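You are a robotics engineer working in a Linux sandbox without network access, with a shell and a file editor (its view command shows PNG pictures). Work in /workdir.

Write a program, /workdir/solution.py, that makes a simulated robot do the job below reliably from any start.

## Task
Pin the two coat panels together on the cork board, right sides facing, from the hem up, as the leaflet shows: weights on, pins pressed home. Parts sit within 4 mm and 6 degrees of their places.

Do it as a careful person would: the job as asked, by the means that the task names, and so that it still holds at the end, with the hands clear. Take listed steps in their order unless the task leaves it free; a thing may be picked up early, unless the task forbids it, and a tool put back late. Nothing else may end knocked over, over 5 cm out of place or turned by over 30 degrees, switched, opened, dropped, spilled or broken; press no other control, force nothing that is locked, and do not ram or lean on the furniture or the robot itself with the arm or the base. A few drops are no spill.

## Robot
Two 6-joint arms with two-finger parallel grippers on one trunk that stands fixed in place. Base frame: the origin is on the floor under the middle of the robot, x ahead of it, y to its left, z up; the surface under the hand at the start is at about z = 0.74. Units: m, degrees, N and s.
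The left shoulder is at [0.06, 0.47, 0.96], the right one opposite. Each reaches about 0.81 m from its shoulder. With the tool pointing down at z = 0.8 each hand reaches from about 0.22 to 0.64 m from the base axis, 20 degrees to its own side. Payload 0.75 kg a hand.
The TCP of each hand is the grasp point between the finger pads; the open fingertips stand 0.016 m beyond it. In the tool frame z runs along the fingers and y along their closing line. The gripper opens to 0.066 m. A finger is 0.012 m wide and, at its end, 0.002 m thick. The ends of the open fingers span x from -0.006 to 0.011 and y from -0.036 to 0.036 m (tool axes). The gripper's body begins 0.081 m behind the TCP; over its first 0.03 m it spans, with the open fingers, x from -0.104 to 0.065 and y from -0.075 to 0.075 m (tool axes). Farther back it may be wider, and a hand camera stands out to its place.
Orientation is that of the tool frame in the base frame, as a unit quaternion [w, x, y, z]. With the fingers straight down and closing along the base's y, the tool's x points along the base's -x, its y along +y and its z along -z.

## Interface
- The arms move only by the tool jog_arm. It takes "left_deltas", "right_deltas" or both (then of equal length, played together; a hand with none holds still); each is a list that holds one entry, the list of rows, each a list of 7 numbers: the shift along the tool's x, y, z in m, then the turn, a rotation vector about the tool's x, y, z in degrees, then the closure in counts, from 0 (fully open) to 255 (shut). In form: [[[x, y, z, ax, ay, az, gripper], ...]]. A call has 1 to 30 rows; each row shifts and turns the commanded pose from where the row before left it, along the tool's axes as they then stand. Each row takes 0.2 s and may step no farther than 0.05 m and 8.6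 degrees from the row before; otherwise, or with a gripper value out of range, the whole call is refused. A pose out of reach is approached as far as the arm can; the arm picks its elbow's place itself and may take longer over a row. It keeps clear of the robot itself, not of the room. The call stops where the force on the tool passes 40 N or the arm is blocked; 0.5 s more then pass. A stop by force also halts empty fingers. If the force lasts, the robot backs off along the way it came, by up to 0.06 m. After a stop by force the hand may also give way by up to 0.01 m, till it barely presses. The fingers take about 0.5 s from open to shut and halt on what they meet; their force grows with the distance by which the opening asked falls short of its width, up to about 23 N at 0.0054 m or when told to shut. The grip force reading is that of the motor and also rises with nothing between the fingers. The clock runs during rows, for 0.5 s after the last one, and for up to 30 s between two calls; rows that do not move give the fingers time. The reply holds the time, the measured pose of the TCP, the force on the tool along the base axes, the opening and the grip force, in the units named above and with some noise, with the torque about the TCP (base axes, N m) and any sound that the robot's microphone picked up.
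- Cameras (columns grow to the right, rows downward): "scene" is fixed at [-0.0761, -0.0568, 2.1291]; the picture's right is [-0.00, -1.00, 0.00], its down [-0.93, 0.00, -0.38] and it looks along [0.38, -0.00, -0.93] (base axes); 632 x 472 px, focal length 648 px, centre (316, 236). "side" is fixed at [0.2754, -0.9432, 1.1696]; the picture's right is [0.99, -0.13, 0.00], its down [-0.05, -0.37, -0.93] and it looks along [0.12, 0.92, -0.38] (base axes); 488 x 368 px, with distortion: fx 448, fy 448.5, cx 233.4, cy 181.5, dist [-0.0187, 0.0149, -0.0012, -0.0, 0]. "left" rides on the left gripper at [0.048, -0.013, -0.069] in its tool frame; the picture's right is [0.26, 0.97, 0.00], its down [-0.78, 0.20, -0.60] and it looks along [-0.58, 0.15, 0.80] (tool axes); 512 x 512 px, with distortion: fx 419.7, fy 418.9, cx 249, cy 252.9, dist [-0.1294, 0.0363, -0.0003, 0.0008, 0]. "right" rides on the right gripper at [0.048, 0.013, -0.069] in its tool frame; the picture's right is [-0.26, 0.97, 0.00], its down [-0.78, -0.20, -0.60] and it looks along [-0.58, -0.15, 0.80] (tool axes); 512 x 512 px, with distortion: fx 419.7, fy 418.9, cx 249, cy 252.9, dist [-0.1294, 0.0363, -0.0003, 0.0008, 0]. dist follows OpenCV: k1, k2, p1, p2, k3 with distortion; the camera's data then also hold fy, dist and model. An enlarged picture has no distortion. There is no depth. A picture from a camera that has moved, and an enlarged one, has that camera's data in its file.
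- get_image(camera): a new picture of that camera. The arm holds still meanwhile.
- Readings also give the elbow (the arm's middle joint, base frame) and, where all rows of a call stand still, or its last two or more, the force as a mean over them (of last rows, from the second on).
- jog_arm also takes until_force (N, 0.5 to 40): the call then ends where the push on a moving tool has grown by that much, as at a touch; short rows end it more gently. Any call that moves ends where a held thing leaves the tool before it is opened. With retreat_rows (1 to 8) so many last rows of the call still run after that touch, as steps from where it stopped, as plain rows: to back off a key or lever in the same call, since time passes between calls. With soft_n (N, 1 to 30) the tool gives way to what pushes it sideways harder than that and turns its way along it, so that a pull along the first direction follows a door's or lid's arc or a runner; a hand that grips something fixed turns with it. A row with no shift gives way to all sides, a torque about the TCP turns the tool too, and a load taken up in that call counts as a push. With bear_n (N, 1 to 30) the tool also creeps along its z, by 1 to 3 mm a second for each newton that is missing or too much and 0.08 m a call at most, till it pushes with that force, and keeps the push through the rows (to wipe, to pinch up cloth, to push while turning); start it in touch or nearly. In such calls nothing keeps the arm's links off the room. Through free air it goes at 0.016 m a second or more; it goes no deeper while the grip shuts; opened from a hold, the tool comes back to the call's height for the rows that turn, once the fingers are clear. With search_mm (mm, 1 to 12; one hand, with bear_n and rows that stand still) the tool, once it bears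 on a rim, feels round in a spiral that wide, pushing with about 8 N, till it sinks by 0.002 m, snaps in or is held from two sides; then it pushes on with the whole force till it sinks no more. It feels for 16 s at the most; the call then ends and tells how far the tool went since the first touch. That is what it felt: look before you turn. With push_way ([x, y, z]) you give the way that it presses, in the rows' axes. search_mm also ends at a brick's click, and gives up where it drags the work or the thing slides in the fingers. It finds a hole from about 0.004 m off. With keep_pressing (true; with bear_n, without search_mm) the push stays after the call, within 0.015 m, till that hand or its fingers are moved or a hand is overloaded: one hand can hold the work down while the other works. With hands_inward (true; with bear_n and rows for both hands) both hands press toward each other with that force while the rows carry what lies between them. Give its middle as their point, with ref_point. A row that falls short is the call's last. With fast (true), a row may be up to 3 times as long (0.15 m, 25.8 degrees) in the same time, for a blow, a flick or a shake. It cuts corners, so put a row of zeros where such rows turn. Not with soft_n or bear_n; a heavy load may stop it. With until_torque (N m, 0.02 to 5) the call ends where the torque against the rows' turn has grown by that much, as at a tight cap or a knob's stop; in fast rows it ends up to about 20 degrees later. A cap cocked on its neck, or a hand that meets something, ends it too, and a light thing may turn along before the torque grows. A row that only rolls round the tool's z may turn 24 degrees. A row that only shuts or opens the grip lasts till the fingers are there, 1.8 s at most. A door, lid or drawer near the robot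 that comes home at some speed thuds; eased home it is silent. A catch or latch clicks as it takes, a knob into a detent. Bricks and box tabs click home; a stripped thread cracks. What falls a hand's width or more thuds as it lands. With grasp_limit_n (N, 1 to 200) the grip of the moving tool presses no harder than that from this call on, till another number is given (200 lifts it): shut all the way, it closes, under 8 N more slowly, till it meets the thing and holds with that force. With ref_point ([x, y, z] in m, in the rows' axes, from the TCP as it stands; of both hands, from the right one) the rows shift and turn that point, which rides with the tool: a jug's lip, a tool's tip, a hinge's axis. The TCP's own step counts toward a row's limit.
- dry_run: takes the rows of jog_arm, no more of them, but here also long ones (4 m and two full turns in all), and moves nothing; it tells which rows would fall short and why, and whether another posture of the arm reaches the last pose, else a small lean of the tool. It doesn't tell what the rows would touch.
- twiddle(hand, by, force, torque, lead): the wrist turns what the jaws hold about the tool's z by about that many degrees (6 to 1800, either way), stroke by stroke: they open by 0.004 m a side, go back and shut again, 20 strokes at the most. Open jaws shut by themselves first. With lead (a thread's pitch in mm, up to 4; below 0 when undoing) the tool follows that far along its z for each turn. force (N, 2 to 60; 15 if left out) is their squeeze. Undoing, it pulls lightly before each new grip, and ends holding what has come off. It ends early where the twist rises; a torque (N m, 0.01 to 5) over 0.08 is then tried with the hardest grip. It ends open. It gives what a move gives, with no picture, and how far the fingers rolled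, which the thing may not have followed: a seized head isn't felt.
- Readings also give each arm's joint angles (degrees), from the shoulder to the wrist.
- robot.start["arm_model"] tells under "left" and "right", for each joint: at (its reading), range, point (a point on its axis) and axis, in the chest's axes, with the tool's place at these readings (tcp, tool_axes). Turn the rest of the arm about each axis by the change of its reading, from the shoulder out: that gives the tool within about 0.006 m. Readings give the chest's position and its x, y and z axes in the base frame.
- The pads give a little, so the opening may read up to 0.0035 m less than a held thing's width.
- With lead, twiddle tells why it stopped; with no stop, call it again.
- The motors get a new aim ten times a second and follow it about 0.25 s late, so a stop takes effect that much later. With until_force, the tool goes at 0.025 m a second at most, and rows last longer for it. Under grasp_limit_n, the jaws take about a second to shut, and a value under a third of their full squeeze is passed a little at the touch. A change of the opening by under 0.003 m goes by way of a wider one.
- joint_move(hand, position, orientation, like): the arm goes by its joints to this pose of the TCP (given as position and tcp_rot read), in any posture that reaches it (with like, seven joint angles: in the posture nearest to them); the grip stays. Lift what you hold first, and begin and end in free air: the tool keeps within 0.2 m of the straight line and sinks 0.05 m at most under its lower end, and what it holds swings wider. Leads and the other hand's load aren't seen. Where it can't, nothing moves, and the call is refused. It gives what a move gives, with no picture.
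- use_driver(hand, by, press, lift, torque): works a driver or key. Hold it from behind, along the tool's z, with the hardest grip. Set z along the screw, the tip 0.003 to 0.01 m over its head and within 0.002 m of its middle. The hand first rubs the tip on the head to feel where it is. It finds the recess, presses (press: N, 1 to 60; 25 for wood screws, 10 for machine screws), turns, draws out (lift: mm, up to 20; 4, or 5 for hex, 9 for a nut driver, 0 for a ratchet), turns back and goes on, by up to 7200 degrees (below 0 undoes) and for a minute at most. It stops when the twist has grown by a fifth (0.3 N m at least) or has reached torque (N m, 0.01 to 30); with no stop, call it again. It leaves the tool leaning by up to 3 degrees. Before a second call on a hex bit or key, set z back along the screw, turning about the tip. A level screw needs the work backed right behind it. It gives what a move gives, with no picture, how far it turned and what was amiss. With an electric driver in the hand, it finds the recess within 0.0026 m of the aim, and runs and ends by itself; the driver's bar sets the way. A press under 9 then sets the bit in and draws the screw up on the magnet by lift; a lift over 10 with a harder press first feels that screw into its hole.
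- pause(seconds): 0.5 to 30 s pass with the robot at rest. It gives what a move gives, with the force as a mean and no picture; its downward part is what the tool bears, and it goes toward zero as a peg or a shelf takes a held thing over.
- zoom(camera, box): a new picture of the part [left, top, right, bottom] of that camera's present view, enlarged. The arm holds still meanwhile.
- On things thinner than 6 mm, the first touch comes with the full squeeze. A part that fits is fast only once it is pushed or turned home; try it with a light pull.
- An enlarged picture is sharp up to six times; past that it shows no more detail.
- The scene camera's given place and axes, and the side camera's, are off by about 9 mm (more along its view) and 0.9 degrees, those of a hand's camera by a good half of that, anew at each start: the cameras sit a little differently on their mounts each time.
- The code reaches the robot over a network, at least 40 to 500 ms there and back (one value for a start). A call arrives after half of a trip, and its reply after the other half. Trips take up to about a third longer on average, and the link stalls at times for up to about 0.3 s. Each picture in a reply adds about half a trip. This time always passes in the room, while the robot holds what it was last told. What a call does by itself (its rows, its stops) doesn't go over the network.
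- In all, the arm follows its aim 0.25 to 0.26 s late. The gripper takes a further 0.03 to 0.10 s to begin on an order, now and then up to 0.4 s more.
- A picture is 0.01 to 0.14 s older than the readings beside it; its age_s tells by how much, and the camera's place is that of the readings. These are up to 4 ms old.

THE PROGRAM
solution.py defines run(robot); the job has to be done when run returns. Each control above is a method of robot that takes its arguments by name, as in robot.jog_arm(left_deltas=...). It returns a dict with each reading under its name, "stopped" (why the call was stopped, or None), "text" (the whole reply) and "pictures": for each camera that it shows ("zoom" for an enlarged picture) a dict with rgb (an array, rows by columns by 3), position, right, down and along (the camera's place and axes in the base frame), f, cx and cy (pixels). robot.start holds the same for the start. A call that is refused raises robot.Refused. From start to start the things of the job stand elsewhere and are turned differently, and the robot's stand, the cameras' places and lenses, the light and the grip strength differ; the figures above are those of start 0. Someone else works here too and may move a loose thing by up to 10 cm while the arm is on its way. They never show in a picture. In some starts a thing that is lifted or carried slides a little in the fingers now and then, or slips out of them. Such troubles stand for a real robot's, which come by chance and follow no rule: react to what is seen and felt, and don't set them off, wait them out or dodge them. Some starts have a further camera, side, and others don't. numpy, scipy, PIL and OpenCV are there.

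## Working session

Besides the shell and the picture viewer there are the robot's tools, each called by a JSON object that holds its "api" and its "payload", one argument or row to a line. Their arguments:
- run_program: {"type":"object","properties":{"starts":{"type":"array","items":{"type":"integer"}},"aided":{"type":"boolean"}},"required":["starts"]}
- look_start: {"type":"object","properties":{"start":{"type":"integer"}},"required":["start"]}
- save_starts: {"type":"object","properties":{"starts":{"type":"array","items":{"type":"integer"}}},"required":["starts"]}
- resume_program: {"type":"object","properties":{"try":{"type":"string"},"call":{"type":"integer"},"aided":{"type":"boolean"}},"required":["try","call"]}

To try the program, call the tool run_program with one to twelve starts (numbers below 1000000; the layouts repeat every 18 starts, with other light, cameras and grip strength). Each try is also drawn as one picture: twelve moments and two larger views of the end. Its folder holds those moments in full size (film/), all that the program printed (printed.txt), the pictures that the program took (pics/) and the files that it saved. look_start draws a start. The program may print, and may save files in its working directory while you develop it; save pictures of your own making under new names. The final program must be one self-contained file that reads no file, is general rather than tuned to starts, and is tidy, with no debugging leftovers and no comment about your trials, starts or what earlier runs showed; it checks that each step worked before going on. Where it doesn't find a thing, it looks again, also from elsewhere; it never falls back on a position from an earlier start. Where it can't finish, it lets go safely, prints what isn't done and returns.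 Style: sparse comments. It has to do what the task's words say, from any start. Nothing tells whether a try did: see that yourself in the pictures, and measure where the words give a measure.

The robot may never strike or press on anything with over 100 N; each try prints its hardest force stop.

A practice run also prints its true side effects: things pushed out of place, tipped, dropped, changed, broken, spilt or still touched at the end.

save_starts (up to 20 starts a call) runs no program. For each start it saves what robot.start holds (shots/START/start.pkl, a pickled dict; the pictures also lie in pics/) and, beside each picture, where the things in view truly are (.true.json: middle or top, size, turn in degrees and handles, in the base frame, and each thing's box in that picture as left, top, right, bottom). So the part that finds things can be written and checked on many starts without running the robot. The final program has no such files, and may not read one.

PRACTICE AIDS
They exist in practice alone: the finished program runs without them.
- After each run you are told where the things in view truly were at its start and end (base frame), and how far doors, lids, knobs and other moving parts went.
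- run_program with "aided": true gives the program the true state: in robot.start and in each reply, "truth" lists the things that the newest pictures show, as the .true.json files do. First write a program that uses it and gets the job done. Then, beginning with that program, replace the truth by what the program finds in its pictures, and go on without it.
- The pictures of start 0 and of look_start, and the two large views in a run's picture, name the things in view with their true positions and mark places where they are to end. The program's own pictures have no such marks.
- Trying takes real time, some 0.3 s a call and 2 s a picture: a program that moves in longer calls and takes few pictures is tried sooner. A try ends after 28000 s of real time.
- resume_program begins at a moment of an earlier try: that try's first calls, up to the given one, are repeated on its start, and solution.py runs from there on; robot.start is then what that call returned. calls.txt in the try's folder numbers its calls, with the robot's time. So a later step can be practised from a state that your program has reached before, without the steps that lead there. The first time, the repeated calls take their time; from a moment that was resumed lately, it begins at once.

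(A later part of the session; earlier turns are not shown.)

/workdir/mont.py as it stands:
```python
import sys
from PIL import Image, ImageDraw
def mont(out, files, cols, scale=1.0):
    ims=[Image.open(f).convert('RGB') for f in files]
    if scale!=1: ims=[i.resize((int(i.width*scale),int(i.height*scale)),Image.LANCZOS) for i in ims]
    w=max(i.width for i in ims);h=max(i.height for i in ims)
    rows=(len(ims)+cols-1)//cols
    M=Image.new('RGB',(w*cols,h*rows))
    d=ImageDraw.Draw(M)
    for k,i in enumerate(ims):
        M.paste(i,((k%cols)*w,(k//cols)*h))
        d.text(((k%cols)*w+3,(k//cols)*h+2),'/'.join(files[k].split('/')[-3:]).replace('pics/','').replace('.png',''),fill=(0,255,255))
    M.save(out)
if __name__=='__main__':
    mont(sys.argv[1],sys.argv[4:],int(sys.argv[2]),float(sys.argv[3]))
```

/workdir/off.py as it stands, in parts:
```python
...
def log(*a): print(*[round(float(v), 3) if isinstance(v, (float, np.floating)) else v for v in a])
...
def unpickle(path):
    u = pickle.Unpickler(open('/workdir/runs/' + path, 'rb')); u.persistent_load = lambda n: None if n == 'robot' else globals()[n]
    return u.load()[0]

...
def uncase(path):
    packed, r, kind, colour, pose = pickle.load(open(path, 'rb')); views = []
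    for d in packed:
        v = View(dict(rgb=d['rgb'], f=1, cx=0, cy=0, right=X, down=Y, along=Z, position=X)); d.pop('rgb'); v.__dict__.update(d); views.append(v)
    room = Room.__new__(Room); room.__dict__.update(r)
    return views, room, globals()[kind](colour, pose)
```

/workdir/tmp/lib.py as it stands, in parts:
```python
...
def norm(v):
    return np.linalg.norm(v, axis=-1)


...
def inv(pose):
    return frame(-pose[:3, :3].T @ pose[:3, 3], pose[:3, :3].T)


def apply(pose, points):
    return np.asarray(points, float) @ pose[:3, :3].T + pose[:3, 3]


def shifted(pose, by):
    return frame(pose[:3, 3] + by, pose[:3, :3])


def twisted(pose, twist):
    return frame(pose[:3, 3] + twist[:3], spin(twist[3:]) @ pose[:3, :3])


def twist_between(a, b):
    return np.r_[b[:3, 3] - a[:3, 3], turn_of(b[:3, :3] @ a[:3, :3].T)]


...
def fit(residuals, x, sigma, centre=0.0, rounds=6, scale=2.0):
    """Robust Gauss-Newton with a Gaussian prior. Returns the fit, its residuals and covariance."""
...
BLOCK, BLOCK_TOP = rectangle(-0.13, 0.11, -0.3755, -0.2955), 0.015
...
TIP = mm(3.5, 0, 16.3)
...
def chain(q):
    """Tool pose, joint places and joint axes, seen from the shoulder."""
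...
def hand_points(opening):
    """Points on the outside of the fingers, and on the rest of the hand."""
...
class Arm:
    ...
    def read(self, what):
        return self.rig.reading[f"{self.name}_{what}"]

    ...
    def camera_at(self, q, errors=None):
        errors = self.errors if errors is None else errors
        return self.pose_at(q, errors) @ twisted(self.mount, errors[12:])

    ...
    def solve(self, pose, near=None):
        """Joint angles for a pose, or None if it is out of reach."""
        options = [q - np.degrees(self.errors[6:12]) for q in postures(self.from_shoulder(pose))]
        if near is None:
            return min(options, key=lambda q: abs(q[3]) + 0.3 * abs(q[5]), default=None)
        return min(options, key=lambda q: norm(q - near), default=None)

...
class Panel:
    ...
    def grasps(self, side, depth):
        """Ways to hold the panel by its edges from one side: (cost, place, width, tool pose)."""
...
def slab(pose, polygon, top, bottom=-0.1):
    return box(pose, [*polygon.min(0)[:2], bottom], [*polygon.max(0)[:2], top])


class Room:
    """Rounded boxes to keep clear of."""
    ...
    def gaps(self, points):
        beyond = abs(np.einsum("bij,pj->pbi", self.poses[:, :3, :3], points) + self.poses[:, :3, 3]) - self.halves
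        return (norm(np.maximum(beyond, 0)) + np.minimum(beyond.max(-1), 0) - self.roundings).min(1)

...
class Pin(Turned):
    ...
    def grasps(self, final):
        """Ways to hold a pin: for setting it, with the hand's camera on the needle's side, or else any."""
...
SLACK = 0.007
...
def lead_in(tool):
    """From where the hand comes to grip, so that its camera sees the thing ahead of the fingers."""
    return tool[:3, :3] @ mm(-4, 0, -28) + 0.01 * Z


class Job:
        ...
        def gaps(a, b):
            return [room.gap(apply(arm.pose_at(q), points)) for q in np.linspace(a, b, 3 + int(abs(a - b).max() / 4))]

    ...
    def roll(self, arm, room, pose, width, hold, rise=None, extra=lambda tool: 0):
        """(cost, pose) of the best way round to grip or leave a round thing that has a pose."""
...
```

View /workdir/tmp/m.png

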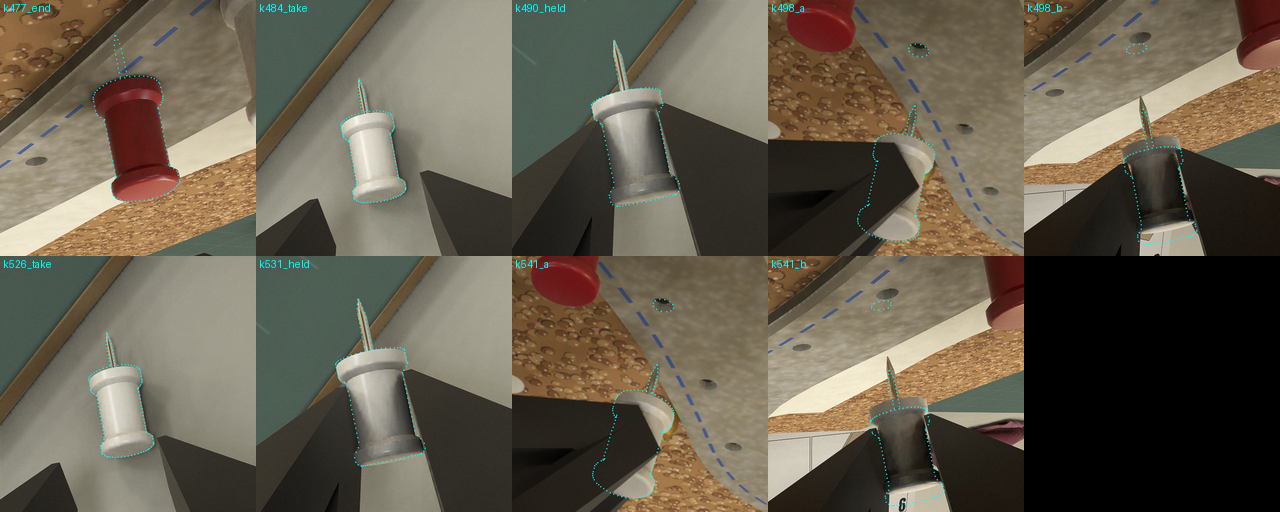

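```bash
cd /workdir && grep "fix right" runs/045_start44/log.txt | tr -s ' ' | cut -c1-170; cat > tmp/t3.py <<'E'
exec(open('/workdir/off.py').read())
for s in (37,39,40,44,46,47,48,51):
    job=unpickle('045_start%d/step2.pkl'%s)
    for a in job.arms:
        r=np.array([twist_between(a.camera_at(q),p) for q,p,w in a.fixes]); m=np.array([norm(w@t) for (q,p,w),t in zip(a.fixes,r)])
        print(s,a.name[0],'zeros',np.degrees(a.errors[6:12]),'mount',a.errors[12:15]*1000,np.degrees(a.errors[15:]),'stand',np.degrees(a.errors[3:6]),'misfit',m.round(0))
E
python3 tmp/t3.py | tr -s ' '; for d in runs/045*; do echo $d $(grep " hole " $d/log.txt | grep -v FAIL | awk 'NR%2==0' | sed -E 's/.*hole [0-9.]+ //' | tr -s ' ' | sed -E 's/([0-9]\.[0-9])[0-9]/\1/g'| head -9); done
```

```text
[37 182/37] fix right [50. 52. 43. 0. 85. 1.] 110 20 130 doubt 44.1 surprise [-14.7 0.6 10.8] [-3.8 0.8 -1.5]
[39 186/38] fix right [ 41. 38. 81. 5. 22. 138.] 65 33 98 doubt 18.8 surprise [ 1.8 -1.5 -0.5] [ 0.3 0.5 -0.2]
[41 191/39] fix right [ 26. 18. 107. 49. 49. -61.] 72 17 89 doubt 3.6 surprise [2. 0.9 1.5] [-0.1 0.2 -0.2]
[43 195/40] fix right [ 30. 65. 21. 21. 80. -148.] 0 5 3 doubt 1.1 surprise [19.3 11.9 -3.9] [ 1.9 -3.4 -0.3]
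[45 199/40] fix right [ 25. 40. 67. 30. 63. -73.] 0 5 4 doubt 0.8 surprise [-59.8 -35.5 2.9] [-8.5 12.6 7.2]
[47 202/41] fix right [ 32. 58. 40. 27. 66. 118.] 55 29 84 doubt 0.8 surprise [-0.1 0.5 0.5] [-0.3 -0. -0.1]
[49 206/41] fix right [ 59. 44. 58. -29. 66. 72.] 91 24 115 doubt 0.5 surprise [-0.2 -0.4 0.6] [0. 0. 0.]
[51 211/42] fix right [-15. 49. 55. 34. 95. -83.] 0 21 21 doubt 0.9 surprise [0.9 0.8 0.2] [ 0.2 0.2 -0. ]
[53 215/43] fix right [ -19. 27. 95. 31. 83. -100.] 0 20 20 doubt 0.5 surprise [ 0.2 0.8 -0.1] [-0. 0. -0.1]
[55 219/44] fix right [ -10. 52. 46. 27. 94. -114.] 0 30 30 doubt 0.4 surprise [0.4 1.1 0. ] [0.3 0.3 0. ]
[57 225/45] fix right [ 48. 41. 70. -32. 91. 165.] 0 16 16 doubt 0.4 surprise [ 0.1 -0.4 -0.5] [ 0. -0.1 0.2]
37 l zeros [ 1.51 0.02 0.06 -5.32 -0.35 -1.1 ] mount [ 2.91 3.09 -3.31] [-0.27 -0.2 -0.03] stand [-0.29 -0.21 0.03] misfit [2. 4. 4. 3. 6. 2. 3. 3. 2.]
37 r zeros [-0.26 0.24 -0.24 0.02 -1.3 2.36] mount [1.12 1.61 0.56] [ 0.26 -0.13 0.04] stand [ 0.05 -0.15 -0. ] misfit [2. 2. 2. 2. 3. 1. 2. 1. 1.]
39 l zeros [ 0.56 -0.2 -0.29 -1.06 0.4 -1.06] mount [3.22 3.44 0.54] [ 0.02 0.03 -0.03] stand [-0.03 0.21 0.01] misfit [3. 2. 1. 2. 2. 2. 2. 4. 2.]
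39 r zeros [ 0.77 -0.2 -0.18 -1.68 -0.7 -3.51] mount [-1.28 3.48 -3.93] [-0.17 -0.33 -0.08] stand [-0.11 0.23 0.01] misfit [2. 2. 3. 2. 4. 1. 2. 3. 3.]
40 l zeros [ 0.18 0.17 -0.01 -1.34 0.47 -0.89] mount [-4.28 3.31 -4.98] [-0.25 -0.33 -0.02] stand [-0.02 -0.31 0. ] misfit [3. 2. 1. 3. 2. 3. 3. 2. 3.]
40 r zeros [-0.11 0.42 -0.26 -0.23 -0.38 2.27] mount [-3.26 1.58 5.48] [ 0.3 -0.02 0.04] stand [-0.01 -0.26 -0. ] misfit [5. 1. 3. 1. 3. 2. 2. 2. 2.]
44 l zeros [ 0. 0.32 -0.73 -0. -1.68 -3.56] mount [ 0.94 2.62 -6.66] [-0.01 0.22 -0.08] stand [-0.04 -0.08 0. ] misfit [3. 3. 2. 3. 2. 2. 3. 3. 4.]
44 r zeros [ 0.44 -0.07 -0.45 -2.09 -3.34 -0.98] mount [-0.14 0.69 5.23] [-0.56 -0.01 -0.02] stand [-0.09 0.42 0.01] misfit [3. 5. 4. 5. 3. 4. 3. 8. 3.]
46 l zeros [-1.09 0.29 -0.72 0.3 -0.2 0.55] mount [-5.8 -1.89 -1.34] [-0.46 0.27 0.02] stand [ 0.02 -0.01 -0.02] misfit [3. 4. 4. 2. 3. 3. 3. 3. 3.]
46 r zeros [-1.36 0.21 0.2 1.41 0.4 1.24] mount [ 8.4 5.88 -0.5 ] [ 0.17 -0.52 0.01] stand [ 0.02 -0.24 -0.02] misfit [3. 7. 3. 2. 4. 2. 2. 2. 3.]
47 l zeros [-0.57 0.22 -0.32 2.55 0.08 0.35] mount [ 2.02 -0.42 4.09] [0.19 0.75 0.01] stand [ 0.17 -0.09 -0.01] misfit [2. 2. 2. 2. 3. 4. 3. 3. 3.]
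47 r zeros [ 0.63 -0.09 -0.01 -1.33 -0.28 -2.56] mount [-2.52 0.42 1.48] [-0.12 -0.2 -0.05] stand [-0.03 0.05 0.01] misfit [3. 2. 2. 2. 3. 2. 2. 2. 2.]
48 l zeros [ 0.94 -0.07 -0.39 -2.65 -2.06 -2.33] mount [ 4.96 -3.43 -4.8 ] [ 0.37 -0.15 -0.04] stand [-0.01 0.2 0.02] misfit [3. 3. 2. 5. 3. 2. 2. 4. 3.]
48 r zeros [-0.67 0.68 -0.13 2.72 -1.23 -6.25] mount [ 2.11 -2.61 -6.37] [-0.03 -0.31 -0.11] stand [ 0.23 -0.62 -0.01] misfit [4. 3. 3. 3. 2. 1. 2. 1. 2.]
51 l zeros [ 0.02 0.18 -0.49 1.08 1.86 3.89] mount [-3.01 -3.48 3.37] [-0.07 -0.15 0.09] stand [-0.03 -0.01 0. ] misfit [3. 8. 6. 2. 3. 4. 4. 4. 2.]
51 r zeros [-0.08 0.02 0.26 1.73 -1.33 4.48] mount [-1.24 5.2 4.56] [-0.01 -0.36 0.07] stand [ 0.1 -0.1 -0. ] misfit [2. 4. 4. 3. 1. 2. 1. 2. 2.]
runs/045_start37 [-0.7 0.8 0.1] [-0.2 0.0 -0.2 ] [-0.2 -0.1 -0.5] [-0.1 0.1 0.1] [-0.1 0.0 -0.1] [ 0.0 -0.0 0.0] [-0.1 -0.1 0.0] [-0.0 -0.0 0.0] [-0.0 -0.0 -0.1]
runs/045_start39 [-0.0 0.1 0.1] [ 0.0 -0.0 0.0] [ 0.0 -0. 0.1] [0.1 0.0 0.1] [ 0.2 -0.1 0.0] [ 0.2 -0.0 0.2] [0.1 0.0 0.3]
runs/045_start40 [ 0.2 -0.2 -0.1] [ 0.1 -0.2 -0.1] [ 0.0 -0.1 -0.0] [ 0.1 -0.1 0.0] [-0.2 -0.0 -0.3] [-0.1 0.0 -0.0] [-0.2 0.1 -0.1] [-0.1 0.1 -0.0] [-0.3 0.3 0.1]
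runs/045_start44 [-1.2 1.3 0.1] [ 0.5 -0.8 -0.3 ] [-0.7 0.8 0.0] [-1.3 1.4 0.1] [-1.5 1.0 -0.1] [ 0.7 -0.4 0.1] [-1.4 0.9 -0.3 ] [-1.4 0.8 -0.3] [ 0.5 -0.3 0.1]
runs/045_start46 [-0.2 -0.0 -0.5 ] [ 0.0 -0.3 -0.6] [ 0.1 -0.2 -0.3] [ 0.2 -0.5 -0.5] [ 0.4 -0.6 -0.5 ]
runs/045_start47 [ 0.2 -0.2 0.1 ] [-0.0 -0.0 -0.0] [-0.1 0.1 0.0] [-0.0 0.0 0.1 ] [-0.1 0.1 0.0] [-0.0 -0.1 -0.1] [ 0.0 -0.0 -0.0] [-0.2 0.3 -0.0] [-0.2 -0.2 -0.1]
runs/045_start48 [-0.5 0.2 -0.1] [-0.2 0.1 0.0] [-0.3 0.1 -0.0] [-0.3 0.3 0.2 ] [-0.3 0.1 -0.0] [-0.5 0.3 0.1] [-0.4 0.5 0.0] [-0.7 0.7 -0.0] [-0.0 0.0 0.0]
runs/045_start51 [-0.3 0.1 -0.2] [-0.2 0.0 -0.2] [-0.3 0.1 -0.2] [-0.4 0.1 -0.2] [-0.4 0.1 -0.3] [-0.5 0.2 -0.3] [-0.4 0.1 -0.3] [-0.4 0.3 -0.3] [-0.5 0.4 -0.3 ]
```

```bash
cd /workdir && cat > tmp/t4.py <<'E'
exec(open('/workdir/off.py').read())
def lever(q):
    pose, places, axes = chain(q)
    return (np.cross(pose[:3, 3] - 0.15 * pose[:3, 2] - places, -Z) * axes).sum(1)
models={'none':(lambda q,p:q,[1]),
 'sag':(lambda q,p:q+lever(q)*np.r_[0,p,0],[3,3,20,20]),
 'scale':(lambda q,p:q+(q-[0,40,70,0,70,0])*p,[.01]*6),
 'sin':(lambda q,p:q+np.sin(np.radians(q))*p[:6]+np.cos(np.radians(q))*p[6:],[.5]*12),
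 'sign3':(lambda q,p:q+np.tanh(lever(q)*300)*np.r_[0,0,0,p,0],[.5,.5]),
}
for j in range(6): models['s%d'%j]=((lambda j:lambda q,p:q+(q-[0,40,70,0,70,0])*p[0]*np.eye(6)[j])(j),[.01])
def cam5(q,p):
    pose,places,axes=chain(q); return q+np.eye(6)[5]*p[0]*np.tanh(10*(np.cross(pose[:3,0],-Z)@axes[5]))
models['cam5']=(cam5,[.5])
print(list(models))
for s in (37,39,40,44,46,47,48,51):
    job=unpickle('045_start%d/step2.pkl'%s)
    for a in job.arms:
        out=[]
        for n,(m,sg) in models.items():
            res=lambda e:np.concatenate([w@twist_between(a.camera_at(m(q,e[18:]),e[:18]),p) for q,p,w in a.fixes])
            e,r,_=fit(res,np.r_[a.errors,np.zeros(len(sg))],np.r_[a.DOUBT,sg],rounds=4,scale=20)
            out.append(int((r**2).sum()))
            if n=='sag': keep=e[18:]
        print(s,a.name[0],out,keep)
E
python3 tmp/t4.py | tr -s ' '
```

```text
['none', 'sag', 'scale', 'sin', 'sign3', 's0', 's1', 's2', 's3', 's4', 's5', 'cam5']
37 l [107, 93, 77, 60, 105, 95, 93, 81, 105, 105, 104, 106] [0.17 1.79 1.14 0.18]
37 r [29, 28, 28, 24, 29, 29, 29, 29, 29, 29, 29, 28] [ 0.14 -0.62 0.1 1.54]
39 l [43, 35, 36, 25, 42, 40, 43, 41, 43, 40, 42, 41] [-0.06 1.54 -0.11 -2.37]
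39 r [57, 56, 49, 35, 46, 57, 57, 55, 57, 56, 54, 57] [ 0.12 -0.49 -1.14 -0.48]
40 l [50, 44, 31, 26, 49, 49, 42, 41, 50, 40, 47, 50] [ 0.23 0.12 -0.85 -1.1 ]
40 r [62, 51, 50, 37, 57, 60, 59, 59, 58, 60, 61, 60] [ 0.3 -0.65 -3.49 -0.17]
44 l [59, 50, 46, 33, 58, 49, 59, 57, 59, 58, 59, 59] [-0.23 2. 0.04 -2.13]
44 r [170, 122, 97, 90, 165, 131, 161, 139, 163, 127, 160, 167] [-0.25 3.81 1.61 -5.52]
46 l [23, 21, 17, 12, 21, 23, 22, 19, 22, 22, 23, 22] [ 0.07 0.38 -0.62 -0.47]
46 r [98, 94, 69, 56, 91, 97, 97, 96, 98, 90, 85, 96] [ 0.18 -0.3 -1.19 -1.72]
47 l [25, 19, 17, 14, 24, 21, 20, 19, 25, 23, 25, 25] [ 0.21 0.59 0.41 -0.81]
47 r [41, 32, 34, 26, 39, 40, 41, 40, 39, 41, 39, 41] [-0.12 1.48 -1.54 -2.08]
48 l [70, 46, 36, 21, 57, 60, 55, 49, 63, 61, 69, 63] [ 0.11 1.19 3.37 -1.06]
48 r [57, 40, 28, 11, 46, 56, 56, 56, 51, 53, 39, 56] [-0.2 1.34 -1.25 2.09]
51 l [131, 124, 119, 105, 128, 126, 129, 131, 131, 131, 129, 129] [-0.19 1.09 0.46 -1.56]
51 r [60, 57, 42, 30, 59, 59, 58, 57, 60, 60, 44, 52] [ 0.16 -0.05 -0.12 -0.92]
```

```bash
cd /workdir && W=150 ./R 045_start40 312 365 "fix|cheapest|seen|board|dump|[lr] miss|poise|TRUTH" | grep -vE "^33[0-9] shown"; ./S 045_start51 | head -8;  W=150 ./R 045_start51 349 358 "fix|cheapest|seen|board|dump|poise|TRUTH"; W=150 ./R 045_start51 460 540 "fix|cheapest|seen|board|dump|poise|shown|wide|narrow|TRUTH"; cd runs; python3 ../mont.py ../tmp/m.png 5 0.5 $(ls 045_start40/k3[2-5]*end.png 045_start51/k35[0-8]*.png 045_start51/k4[6-9]*.png 045_start51/k5[0-3]*.png)
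```

```text
312 hole 0.75 [0.14 0.43 -0.08]
312 hole 1.0 [0.18 -0.11 0.06]
312 starts [21.21 18.44 18.1 17.4 17.53 14.59]
312 sight [-0.9 0.3 0.2] [0.5 -1. 0.] point [-0.07 0.91 12.6] axis [-0.21 -1.34]
312 shown white pin 0.5 0.667 121 [-36.9 -36.2 51.6] [1.1 -0.9 59.4] [-0. -0.02 1.]
316 press 0.5 [0.14 -0.93 4.7] [-5.2, -5.9, 6.7]
317 press 3.0 [-0.2 -0.87 1.34] [-3.6, -4.9, 7.6]
318 NOTE jog_arm ['heard: snap']
318 press 5.0 [-0.32 -0.9 -1.11] [-1.5, -2.0, 7.0]
322 starts [-2.96 -1.86]
322 PIN 4 [0.57 0.48 0.7] [0.35 -0.32]
322 shown white pin 0.326 0.905 107 [-36.1 -36.4 29.7] [0.3 0.4 -0.] [0.01 -0.01 1.]
322 FAILURE the white pin does not stand in its hole
339 narrow panel 0.724 [0. 0.5 -0.] [-0. -0. 0.]
339 wide panel 1.0 [-0.2 0.8 0.] [0. 0. -0.1]
339 loose r[118 -332 6] r[-139 -292 6] w[71 -271 6] w[-78 -277 6] w[-37 -37 29]^ w[-86 -452 -3]
339 STEP 10 set pin 4 True clock 755.4
339 fetch right red pin 3.48 tilt 44.0 h 2.668
342 inspect red pin [-139.3 -292.24 5.5] now [0.26 -0.04 -0.] 0.954
342 shown red pin 0.744 1.0 127 [-139. -292.3 5.5] [6.4 124.3 124.3] [0.1 0.99 0.]
347 starts [30.27 30.42 24.5 23.93 23.98 24.59]
347 shown red pin 0.625 0.952 124 [-140.4 -293.8 44.] [-66.2 72.3 65.3] [0.09 1. -0.02]
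347 held [-0.4 0.6 -1.3] [-0.9 0.6 0.] 0.01
348 REFUSED joint_move it found no way there; nothing moved
355 hole 1.0 [-0.43 0.18 -0.21]
355 hole 1.0 [-0.28 -0.06 -0.37]
355 starts [32.61 33.49 14.3 31.7 29.41 30.77]
355 sight [0.2 0.1 0.4] [1.2 -1.2 0.] point [-0.33 2.03 12.87] axis [-1.27 -1.56]
355 shown red pin 0.458 0.952 125 [-7.6 -29.6 51.9] [1.5 -1.3 1.1] [-0.02 -0.03 1.]
359 press 0.5 [-0.22 -0.47 6.47] [-3.9, -5.2, 5.2]
360 press 3.0 [0.49 0.09 4.1] [-2.5, -4.1, 7.8]
361 press 5.0 [0.4 0.12 0.78] [-0.1, -0.8, 6.8]
362 NOTE jog_arm ['heard: snap']
362 press 7.0 [0.45 -0.31 -1.16] [0.1, -1.9, 9.5]
== 045_start51
[62 227/47] FAILURE there is no way to lay the wide panel down
[357 1472/281] FAILURE the white pin slipped
[470 2111/333] FAILURE the right hand missed the red pin
[491 2196/358] FAILURE the right hand missed the red pin
[513 2295/391] FAILURE the right hand missed the red pin
[788 3315/524] END True snaps 9
0:13@101 1:33@167 2:55@215 3:116@341 4:227@1005 5:243@1044 6:261@1084 7:296@1229 8:332@1374 9:424@1853 10:461@2074 11:575@2500 12:619@2682 13:669@2887 14:718@3071 15:771@3276 16:786@3304 17:786@3304 18:786@3304
352 REFUSED joint_move it found no way there; nothing moved
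357 hole 0.875 [0.07 0.25 -0.05]
357 hole 1.0 [-0.35 0.1 -0.27]
357 starts [-30.93 -18.29 -23.7 -24.77 -32.13 -21.47]
357 sight [0.1 -0.4 0.3] [-0.6 1. -0.] point [1.14 -2.81 9.85] axis [0.08 1.24]
357 shown white pin 0.329 0.119 123 [-65.3 -43.4 48.8] [-1.1 0.7 59.2] [0. 0.02 1.]
357 FAILURE the white pin slipped
461 starts [-7.54 -6.93]
461 PIN 4 [-0.1 0.16 0.99] [1.66 2.77]
461 STEP 10 set pin 4 True clock 1013.1
461 fetch right red pin 2.074 tilt 57.0 h -0.589
467 inspect red pin [-28.85 -268.09 5.5] now [-0.56 0.46 -0.] 0.489
468 r miss [-1.5 0.8 -0.8] 0.2 F [-2 0 0] o 17.7
469 r miss [3.5 0.1 4.2] 0.8 F [-1 -1 1] o 17.7
470 r miss [3.9 0.1 4.1] 0.8 F [1 2 1] o 18.0
470 FAILURE the right hand missed the red pin
485 loose r[239 -275 -4] r[-28 -268 5] w[138 -316 5] w[-13 -388 6] w[122 -351 6]
485 fetch right red pin 6.049 tilt 57.0 h -0.589
488 inspect red pin [-28.08 -267.9 5.5] now [0.53 0.4 0.] 1.061
489 r miss [1. 0.2 -0.4] 0.2 F [0 -1 -2] o 17.7
490 r miss [3.1 -0. 4.] 0.6 F [-2 1 4] o 17.5
491 r miss [3.3 -0. 3.8] 0.7 F [1 1 6] o 18.0
491 FAILURE the right hand missed the red pin
506 loose r[239 -275 -3] r[-27 -268 6] w[138 -316 6] w[-13 -388 6] w[122 -351 5]
506 restage right red pin [239.2 -274.6 -3.5] [90. -1.3 -1.3] to [0. -200. 5.5] [80.9 46.7 46.7] hold [3.5 17.8 -0.] [0. -127.3 127.3]
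509 inspect red pin [239.21 -274.6 -3.5] now [-0.72 0.59 -0.] 0.052
510 r miss [-1.2 1.3 -2.4] 0.5 F [0 0 -1] o 24.8
511 r miss [-0.8 -0.7 -1.7] 0.5 F [-2 -1 -1] o 24.8
512 r miss [-0.1 1.3 -0.3] 0.5 F [1 0 0] o 24.8
513 FAILURE the right hand missed the red pin
528 loose r[247 -275 -3] r[-27 -268 6] w[138 -316 6] w[-13 -388 6] w[121 -351 5]
528 restage right red pin [246.7 -274.8 -3.5] [90. -1.6 -1.6] to [0. -200. 5.5] [80.9 46.7 46.7] hold [-13.4 0. 9.] [0. 90. 0.]
531 inspect red pin [246.71 -274.78 -3.5] now [0.21 0.46 -0.] 0.395
532 r miss [0.1 0.1 -1.7] 0.1 F [10 1 0] o 16.5
533 r miss [0.4 -0.1 0.3] 0.2 F [-5 0 0] o 16.5
534 r miss [0.5 0.2 0.4] 0.2 F [9 1 0] o 9.7
536 starts [30.46 31.39 18.4 23. 23.41 24.02]
536 held [0.1 -0.2 -0.4] [-2.2 0.6 0.] 0.01
```

View /workdir/tmp/m.png

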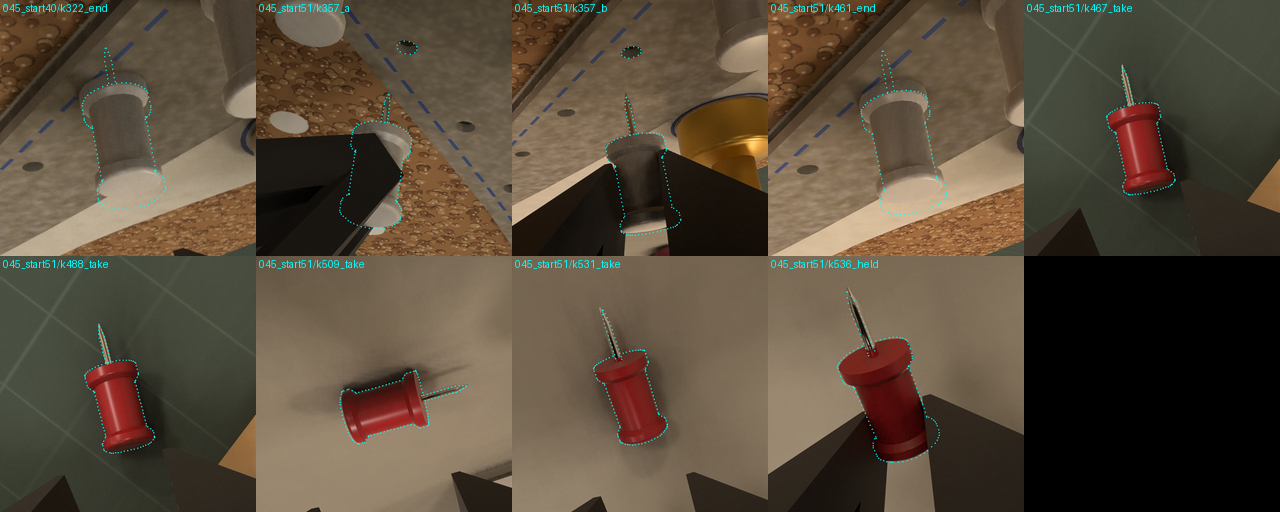

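```bash
cd /workdir && cat > tmp/t5.py <<'E'
exec(open('/workdir/off.py').read())
job=unpickle('045_start51/step10.pkl'); arm=job.right
v,room,pin=uncase('runs/045_start51/c467_inspect.pkl')
print(pin.pose[:3,2])
c,w,hold=[g for g in pin.grasps(True)][8]
cost,pose=job.roll(arm,room,pin.pose,w+SLACK,hold); tool=pose@hold
print(cost,arm.solve(tool),tool[:3,2],apply(tool,TIP)*1000)
f,b=hand_points(.018)
for P in (f,b):
    g=room.gaps(apply(tool,P))
    for k in np.argsort(g)[:4]: print(P[k]*1000,apply(tool,P[k])*1000,g[k]*1000)
E
python3 tmp/t5.py; sed -n 468,472p runs/045_start51/calls.txt | cut -c1-300; ls runs/045_start51/pics | grep -E "^4[67]"
```

```text
[-0.64 -0.77  0.  ]
1.2117686050982908 [  4.55  23.42 135.81  96.77  24.61  35.19] [ 0.35  0.42 -0.84] [ -28.47 -267.64    3.82]
[-1.5 10.5 16.3] [ -23.12 -277.6     1.1 ] 1.099906218669261
[-1.5  9.  16.3] [ -24.27 -276.63    1.1 ] 1.0999074423452688
[-1.5 -9.  16.3] [ -38.06 -265.07    1.1 ] 1.0999221264573338
[ -1.5 -10.5  16.3] [ -39.21 -264.11    1.1 ] 1.0999233501333348
[-102.  -12.  -95.] [-133.44 -374.2    39.71] 24.946537645369055
[-102.    0.  -95.] [-124.25 -381.91   39.71] 25.524980404403934
[-102.  -23.  -95.] [-141.87 -367.13   39.71] 27.412564986948485
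[-102.   12.  -95.] [-115.05 -389.62   39.71] 28.455555084911996
468 1031.9 s jog_arm
469 1033.9 s jog_arm
470 1035.7 s jog_arm
471 1035.8 s get_image
472 1037.2 s jog_arm
462_zoom.json
462_zoom.png
463_zoom.json
463_zoom.png
475_zoom.json
475_zoom.png
479_zoom.json
479_zoom.png
```

```bash
cd /workdir && cat > tmp/t6.py <<'E'
exec(open('/workdir/off.py').read())
import re
blk=Room([slab(np.eye(4),BLOCK,BLOCK_TOP)])
for s in (37,39,40,44,46,47,48,51):
    job=unpickle('045_start%d/step2.pkl'%s); arm=job.right
    L=open('runs/045_start%d/log.txt'%s).read().split('\n')
    for f in sorted(glob.glob('runs/045_start%d/c*_inspect.pkl'%s)):
        v,room,pin=uncase(f); n=int(f.split('/c')[1][:3])
        if not isinstance(pin,Pin) or abs(pin.pose[2,2])>.5 or pin.pose[1,3]>-.24: continue
        tool=v[0].pose@inv(twisted(arm.mount,arm.errors[12:])); tool=shifted(tool,-lead_in(tool))
        P=hand_points(.018)[0]; g=blk.gaps(apply(tool,P)); k=g.argmin()
        ms=[re.sub(r' +',' ',l.split('miss')[1]) for l in L if ' miss ' in l and n<int(l[1:].split()[0])<=n+3]
        if g[k]<.009: print(s,n,'gap %.1f'%(g[k]*1000),P[k]*1000,arm.solve(tool).round(),ms[1:2])
E
python3 tmp/t6.py | tr -s ' '
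```

```text
37 633 gap 7.2 [-6.44 16.01 -2.7 ] [ 22. 63. 44. -9. 56. -155.] [' [ 0.6 -0.8 0.9] 0.3 F [8 2 0] o 18.0']
39 524 gap 0.7 [10.06 12.24 10.3 ] [ 44. 35. 119. -85. 42. -34.] [' [ 0.4 -0.3 0.6] 0.6 F [0 0 0] o 17.7']
40 262 gap 3.6 [ -9.3 -19.2 -13.7] [ 21. 44. 93. -45. 64. -51.] [' [1. 0.3 1.4] 0.1 F [ 1 -1 -1] o 18.2']
40 342 gap 2.1 [ 8.5 -10.5 16.3] [ 49. 39. 109. -24. 75. -21.] [' [ 0.3 -0.6 -0.3] 0.3 F [ 3 2 -1] o 17.9']
40 402 gap 1.1 [-7.74 17.46 -7.7 ] [ 7. 35. 108. 60. 32. 71.] [' [2.2 0.4 3.3] 0.5 F [ 2 -1 0] o 18.1']
40 433 gap 6.0 [11.1 13.4 6.3] [ 39. 20. 133. -45. 26. -77.] [' [ 0.6 -0.8 -0.5] 0.3 F [-1 -1 -2] o 17.9']
40 481 gap 3.2 [11.1 13.4 6.3] [11. 46. 75. -0. 60. 6.] [' [-1.5 -0.3 -1.3] 0.2 F [-4 0 -2] o 24.1']
44 175 gap 6.5 [11.1 13.4 6.3] [ 45. 36. 112. -65. 47. -48.] [' [ 0.1 0.2 -0. ] 0.4 F [-2 1 2] o 17.8']
44 455 gap 5.1 [ -7.74 -17.46 -7.7 ] [ 9. 51. 75. 47. 38. 104.] [' [ 0.2 -0.5 1.8] 0.3 F [3 1 0] o 18.0']
44 603 gap 0.9 [ 3.5 14.56 2.3 ] [ 41. 26. 128. -82. 28. -51.] [' [-0.7 2.9 2.4] 0.6 F [-2 0 1] o 17.8']
44 636 gap 2.1 [-6.44 16.01 -2.7 ] [ 41. 27. 128. -81. 28. -53.] [' [1.6 0.7 0.6] 0.2 F [0 0 0] o 16.8']
46 324 gap 8.9 [ -9.3 19.2 -13.7] [ 1. 31. 119. 25. 61. 21.] [' [-0.6 0.4 -0.2] 0.4 F [-1 1 -1] o 17.9']
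46 354 gap 2.3 [10.06 12.24 10.3 ] [ 25. 42. 94. -60. 27. -89.] [' [-1. 0.4 -0.2] 0.4 F [-2 -1 -1] o 17.9']
46 389 gap 4.0 [ 8.5 -10.5 16.3] [ 36. 44. 90. -32. 71. -38.] [' [ 0.2 -1.2 -0.3] 0.4 F [ 1 1 -1] o 17.9']
46 400 gap 5.7 [-3.06 12.24 10.3 ] [ 28. 33. 103. -18. 52. 129.] [' [3.2 0.9 9.3] 0.7 F [-4 -2 14] o 17.5']
47 184 gap 3.8 [ -9.3 19.2 -13.7] [ 37. 34. 117. 53. -15. 146.] [' [0.8 0.5 0.5] 0.2 F [-1 0 0] o 17.8']
47 279 gap 3.0 [-7.74 17.46 -7.7 ] [ 22. 57. 62. -10. 93. -15.] [' [-0.4 -0.4 1. ] 0.3 F [2 1 0] o 17.8']
47 308 gap -1.0 [-6.44 16.01 -2.7 ] [ 26. 56. 63. -25. 34. -132.] [' [0.4 0.3 4.1] 0.4 F [-1 -1 0] o 17.8']
47 374 gap 8.6 [ 11.1 -13.4 6.3] [ 10. 37. 96. 20. 41. 116.] [' [0.5 1. 0.5] 0.2 F [ 2 0 -1] o 23.8']
47 422 gap 6.3 [ -3.06 -12.24 10.3 ] [ 30. 65. 38. -14. 78. 95.] [' [-0. -0.9 -0.8] 0.3 F [ 9 4 -2] o 24.5']
48 574 gap 3.4 [-5.14 14.56 2.3 ] [ 16. 23. 123. 24. 35. 89.] [' [-2.2 -0. -1.1] 0.4 F [-1 0 0] o 23.8']
48 629 gap 2.0 [ -4.1 -13.4 6.3] [ 28. 15. 137. -3. 29. 30.] [' [ 0.3 0.8 -0.6] 0.5 F [ 1 1 -2] o 23.8']
51 467 gap 3.5 [-6.44 16.01 -2.7 ] [ 5. 23. 136. 96. 25. 36.] [' [3.5 0.1 4.2] 0.8 F [-1 -1 1] o 17.7']
51 488 gap 1.5 [-7.74 17.46 -7.7 ] [ 4. 24. 135. 95. 25. 37.] [' [ 3.1 -0. 4. ] 0.6 F [-2 1 4] o 17.5']
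51 625 gap 5.1 [ 10.06 -12.24 10.3 ] [-1. 60. 50. 9. 87. 28.] [' [-1.5 -0.5 -1. ] 0.2 F [ 4 0 -1] o 15.0']
51 673 gap 6.8 [ -4.1 -13.4 6.3] [ -0. 26. 115. -2. 40. -95.] [' [-0. -0.4 -0.4] 0.3 F [ 1 -1 -1] o 24.3']
```

```bash
cd /workdir && W=120 ./R 045_start51 56 63 "fix|seen|board|dump|shown|TRUTH"; echo; W=110 ./R 045_start51 117 227 "fix|cheapest|seen|board|dump|shown|TRUTH|[lr] miss|glance"; echo; ./S 045_start37 | sed -n 2,7p | cut -c1-150; W=110 ./R 045_start37 90 250 "fix|cheapest|seen|board|dump|shown|TRUTH|[lr] miss|glance|loose|starts"
```

```text
58 glance 1.0 [-0.5 0.1 0.6] [0.1 0.1 -0.1]
59 l miss [-0.2 -1.3 -0.8] 0.1 F [2 -3 -1] o 66.0
62 glance 0.985 [0.3 0.1 -0.5] [-0.1 -0.1 -0.2]
62 FAILURE there is no way to lay the wide panel down
63 cheapest get there with the left hand 0.663

126 REFUSED joint_move it found no way there; nothing moved
139 REFUSED joint_move it found no way there; nothing moved
146 let go at [-1.9 -0.3 1.9] [0.1 -0.3 -0.3]
154 narrow panel 0.956 [-2.5 43.8 -0.] [-0. 0. 0.6]
154 wide panel 0.75 [-0.2 0.8 0.] [-0. 0. -0.1]
154 wide panel 0.548 [43. 44.7 -0.] [11.2 -179.6 -0.]
154 wide panel 0.747 [-0.2 0.8 0.] [-0. 0. -0.1]
154 push right [-18.43 42.6 18.12] [-21.57 37.1 18.12] 25.0
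166 narrow panel 0.886 [-0.6 45.7 0.] [-0. 0. 0.6]
166 wide panel 0.995 [2. 2.6 0.] [-0. 0. 0.1]
166 push right [-21.36 45.37 18.11] [-27.48 38.25 18.11] 25.0
177 narrow panel 0.886 [-0.7 45.1 -0.] [-0. 0. 0.8]
177 wide panel 0.984 [2.1 2.7 0.] [-0. 0. 0.1]
177 push right [-21.29 45.47 18.11] [-27.49 38.28 18.11] 25.0
188 narrow panel 0.882 [-0.7 44.7 -0.] [-0. 0. 1.1]
188 wide panel 0.984 [2.1 2.8 0.] [-0. 0. -0.]
188 push right [-21.19 45.65 18.11] [-27.53 38.33 18.11] 25.0
199 narrow panel 0.899 [-0.7 35.7 0.] [-0. 0. 0.8]
199 wide panel 0.938 [0.8 -0.4 -0.] [-0. 0. -0.]
199 push right [-7.61 42.13 18.] [-5.53 1.27 18.] 0.0
213 narrow panel 0.902 [1.7 -0.3 0.] [-0. 0. -0.1]
213 wide panel 1.0 [1.1 0. 0.] [0. -0. -0.2]
213 push right [158.5 1.47 21.22] [151.36 -0.12 21.22] 40.0
227 narrow panel 0.942 [-0.2 0.7 0.] [-0. -0. -0.1]
227 wide panel 1.0 [0.6 0.7 -0.] [-0. 0. 0.1]
227 STEP 4 lay the narrow panel True clock 532.7
227 fetch left brass weight 0.233 tilt 20.0 h -7.759

[149 416/60] FAILURE the left hand missed the narrow panel
[335 1203/127] FAILURE the white pin was stuck in the block
[488 2201/189] FAILURE the white pin is not where it was
[699 3264/290] END True snaps 9
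0:13@99 1:34@164 2:55@206 3:76@246 4:229@730 5:246@776 6:264@819 7:297@941 8:389@1447 9:420@1629 10:455@1914 11:484@2181 12:532@2475 13:579@2734 14:62
[699 3264/290] TRUTH side [2 1 14] 0/0 front [2 -28 16] 0/0 b[-1 1 31]/0 b[0 0 31]/0 p[-1 -1 20]/0 p[-1 0 21]/0 p[-1 0 20]/0 p[-1 1 20]/0 p[-1 1 21]/0
97 REFUSED joint_move it found no way there; nothing moved
103 let go at [-1. -2.4 0.9] [-0.2 -0.1 -0.2]
109 narrow panel 0.451 [-6.9 -7.4 2.4] [-6.9 0.6 1.3]
109 narrow panel 0.272 [12.8 -142.2 -17.] [1.5 -26.9 169.6]
109 narrow panel 0.311 [2.6 -17.2 0.] [-179.9 -5.8 0.]
109 wide panel 0.991 [0.3 0.5 -0.] [-0. 0. 0.1]
109 carry left 0.045 [-61.3 -29.2 13.2] [-9.2 159.8 1.6]
122 let go at [-2.1 -0.2 -2.9] [-0.1 0. 0.2]
128 narrow panel 0.591 [-2.4 -3.6 -0.7] [-8.1 -0.7 1.]
128 narrow panel 0.282 [12.4 -141.8 -16.9] [1.6 -26.8 169.2]
128 narrow panel 0.277 [0.2 -11.7 -0.] [180. -1.6 -0.]
128 wide panel 0.971 [0.9 0.4 -0.] [0. 0. 0.1]
128 push left [129.72 26.07 19.22] [124.04 22.42 19.22] 40.0
143 narrow panel 0.571 [-2.5 -3.4 -0.8] [-8.2 -0.7 1.1]
143 narrow panel 0.303 [11.7 -142. -16.9] [1.5 -26.9 169.7]
143 narrow panel 0.267 [-0.7 -12.8 -0.] [-180. 2.4 0.]
143 wide panel 0.981 [0.1 0.5 -0.] [0. 0. 0.1]
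143 carry left 0.045 [-61.3 -29.2 16.9] [-9.2 159.8 1.6]
149 FAILURE the left hand missed the narrow panel
163 narrow panel 0.237 [-8.8 -2.5 2.5] [-6.8 0.8 -0.8]
163 narrow panel 0.26 [1. -20.1 -0.7] [-172. -7.2 -0.4]
163 narrow panel 0.774 [-31.5 -14.1 3.3] [-0. 1.3 1.8]
163 wide panel 0.964 [0.2 0.4 -0.] [-0. 0. 0.]
163 carry left 0.042 [-41.3 -26.9 13.2] [-8.8 159.8 1.5]
177 let go at [-0.9 0.1 0.5] [-0.1 -0.2 0.1]
183 narrow panel 0.909 [-7.2 0.4 3.1] [-0. 1.2 0.3]
183 wide panel 0.974 [0.2 0.5 0.] [-0. 0. 0.]
183 carry left 0.042 [-41.3 -26.9 13.2] [-8.8 159.8 1.5]
198 let go at [-0.3 2. 1.4] [-0. -0.3 0.7]
204 narrow panel 0.886 [-0.2 2.1 -0.] [-0. 0. 0.5]
204 wide panel 0.872 [0.9 0.1 -0.] [-0. 0. -0.]
204 push left [36.73 5.49 21.22] [35.02 -2.02 21.22] 40.0
215 narrow panel 0.983 [0.4 -0.3 -0.] [-0. 0. 0.]
215 wide panel 0.98 [1.2 0.4 -0.] [-0. 0. 0.2]
215 push left [130.06 26.17 19.22] [124.06 22.31 19.22] 40.0
229 narrow panel 0.98 [-0.3 -0.3 -0.] [0. 0. 0.]
229 wide panel 0.97 [0.1 0.5 -0.] [-0. 0. 0.1]
229 STEP 4 lay the narrow panel True clock 467.1
229 fetch left brass weight 0.05 tilt 0.0 h -8.0
232 inspect brass weight [-35.81 324.29 14.] now [0.31 0.08 0.] 0.0
238 held [-0.2 -0.8 -0.2] [0. 0.2 -0.] 0.031
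241 held [-0.1 -0. -0.] [-0.1 0.2 -0.] 0.031
246 inspect brass weight [-114.83 25.16 32.] now [0.2 -0.08 -0.] 0.0
246 WEIGHT [0.2 -0.08 -0.] 0.0
246 STEP 5 set weight 1 True clock 499.7
246 fetch left brass weight 0.213 tilt 20.0 h -7.759
250 inspect brass weight [102.2 413.08 14.] now [-0.13 0.58 -0.] 0.0
```

```bash
cd /workdir && W=110 ./R 045_start37 97 123 "fix|cheapest|seen|board|dump|shown|TRUTH|loose|starts|narrow|wide"; W=110 ./R 045_start37 168 199 "fix|cheapest|seen|board|dump|shown|TRUTH|loose|starts|narrow|wide"; cd runs/045_start37; ls pics | grep png | awk -F_ '$1>=40 && $1<=75' | xargs; python3 ../../mont.py ../../tmp/m.png 3 0.8 k09[89]*.png k10*.png k11[0-9]*.png k147*.png 2>&1 | tail -1
```

```text
97 glance 0.567 [30.7 5.9 -8.8] [-1.1 -0.8 -0.9]
97 REFUSED joint_move it found no way there; nothing moved
100 glance 0.591 [1.2 0.1 -0.1] [0.7 -0.1 -0.1]
101 l miss [0.3 -0.8 0.7] 0.2 F [2 -4 0] o 39.3
102 l miss [-0.6 1.7 -0.2] 0.5 F [-3 5 1] o 39.3
103 l miss [0.9 -1.2 1.] 0.3 F [-1 2 0] o 39.3
103 let go at [-1. -2.4 0.9] [-0.2 -0.1 -0.2]
109 carry left 0.045 [-61.3 -29.2 13.2] [-9.2 159.8 1.6]
113 glance 0.442 [-1.9 1. -3.3] [0.1 -0.9 -0.4]
114 l miss [1.6 -1.3 4.8] 0.4 F [2 -5 6] o 54.6
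117 glance 0.566 [7.5 2.1 -7.] [-0.8 -1.5 -1.1]
120 glance 0.573 [-0.5 0. 0.1] [1.6 0. 0.]
121 l miss [0.9 0. -2.4] 0.2 F [4 -7 0] o 41.1
122 l miss [0. 0.6 -2.8] 0.2 F [1 0 -1] o 41.1
122 let go at [-2.1 -0.2 -2.9] [-0.1 0. 0.2]
168 l miss [0.3 0.2 -1.5] 0.2 F [0 -3 4] o 51.9
171 glance 0.607 [6.9 -0.4 -0.1] [2.1 0. 0.3]
174 glance 0.589 [0.5 0.2 -0.4] [-1.3 -0.2 -0.1]
175 l miss [0.4 0.5 2.9] 0.1 F [-6 9 0] o 41.7
176 l miss [1.6 0.7 0.4] 0.2 F [-1 0 0] o 41.7
177 l miss [1.2 1. 0.4] 0.3 F [-3 5 0] o 41.7
177 let go at [-0.9 0.1 0.5] [-0.1 -0.2 0.1]
183 carry left 0.042 [-41.3 -26.9 13.2] [-8.8 159.8 1.5]
187 glance 0.903 [-0.1 -0.3 -0.7] [-0.2 -0. 0.1]
188 l miss [0.2 -0.8 0.3] 0.2 F [-3 1 3] o 53.1
191 glance 0.92 [1.2 -1. 0.3] [0.1 -0. 0.1]
194 glance 0.92 [0.1 -0. 0.1] [0.2 0. -0.]
195 l miss [0.7 -0.5 -0.1] 0.1 F [3 -5 2] o 41.7
196 l miss [2.1 1.5 0.1] 0.4 F [10 -11 2] o 41.7
197 l miss [2.1 1.4 0.4] 0.2 F [6 -7 -1] o 41.7
198 l miss [2. 2.6 1.2] 0.7 F [-3 6 -1] o 41.7
198 let go at [-0.3 2. 1.4] [-0. -0.3 0.7]
040_zoom.png 043_right.png 045_right.png 048_right.png 050_right.png 053_right.png 055_right.png 058_right.png 061_right.png 064_right.png 066_zoom.png 067_zoom.png 071_left.png
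FileNotFoundError: [Errno 2] No such file or directory: 'k09[89]*.png'
```

```bash
cd /workdir && W=110 ./R 045_start37 77 97 "fix|cheapest|seen|board|dump|shown|TRUTH|loose|starts"; ./K 045_start37 77 195 4 0.62
```

```text
80 glance 1.0 [-0.3 -0.3 -0.7] [-0.2 -0.2 0.1]
81 r miss [0.6 -1.1 -0.] 0.2 F [-1 -2 -1] o 45.9
84 glance 0.935 [0.2 -0. 0.3] [-0.1 0.1 0.1]
85 REFUSED joint_move it found no way there; nothing moved
89 glance 0.837 [0. 0.1 0.4] [0.5 0.1 -0.1]
91 glance 0.892 [0. 0.6 0.5] [-0.4 0.3 0.1]
92 l miss [1.3 0.5 0.5] 0.2 F [0 2 -2] o 56.1
97 glance 0.567 [30.7 5.9 -8.8] [-1.1 -0.8 -0.9]
97 REFUSED joint_move it found no way there; nothing moved
```

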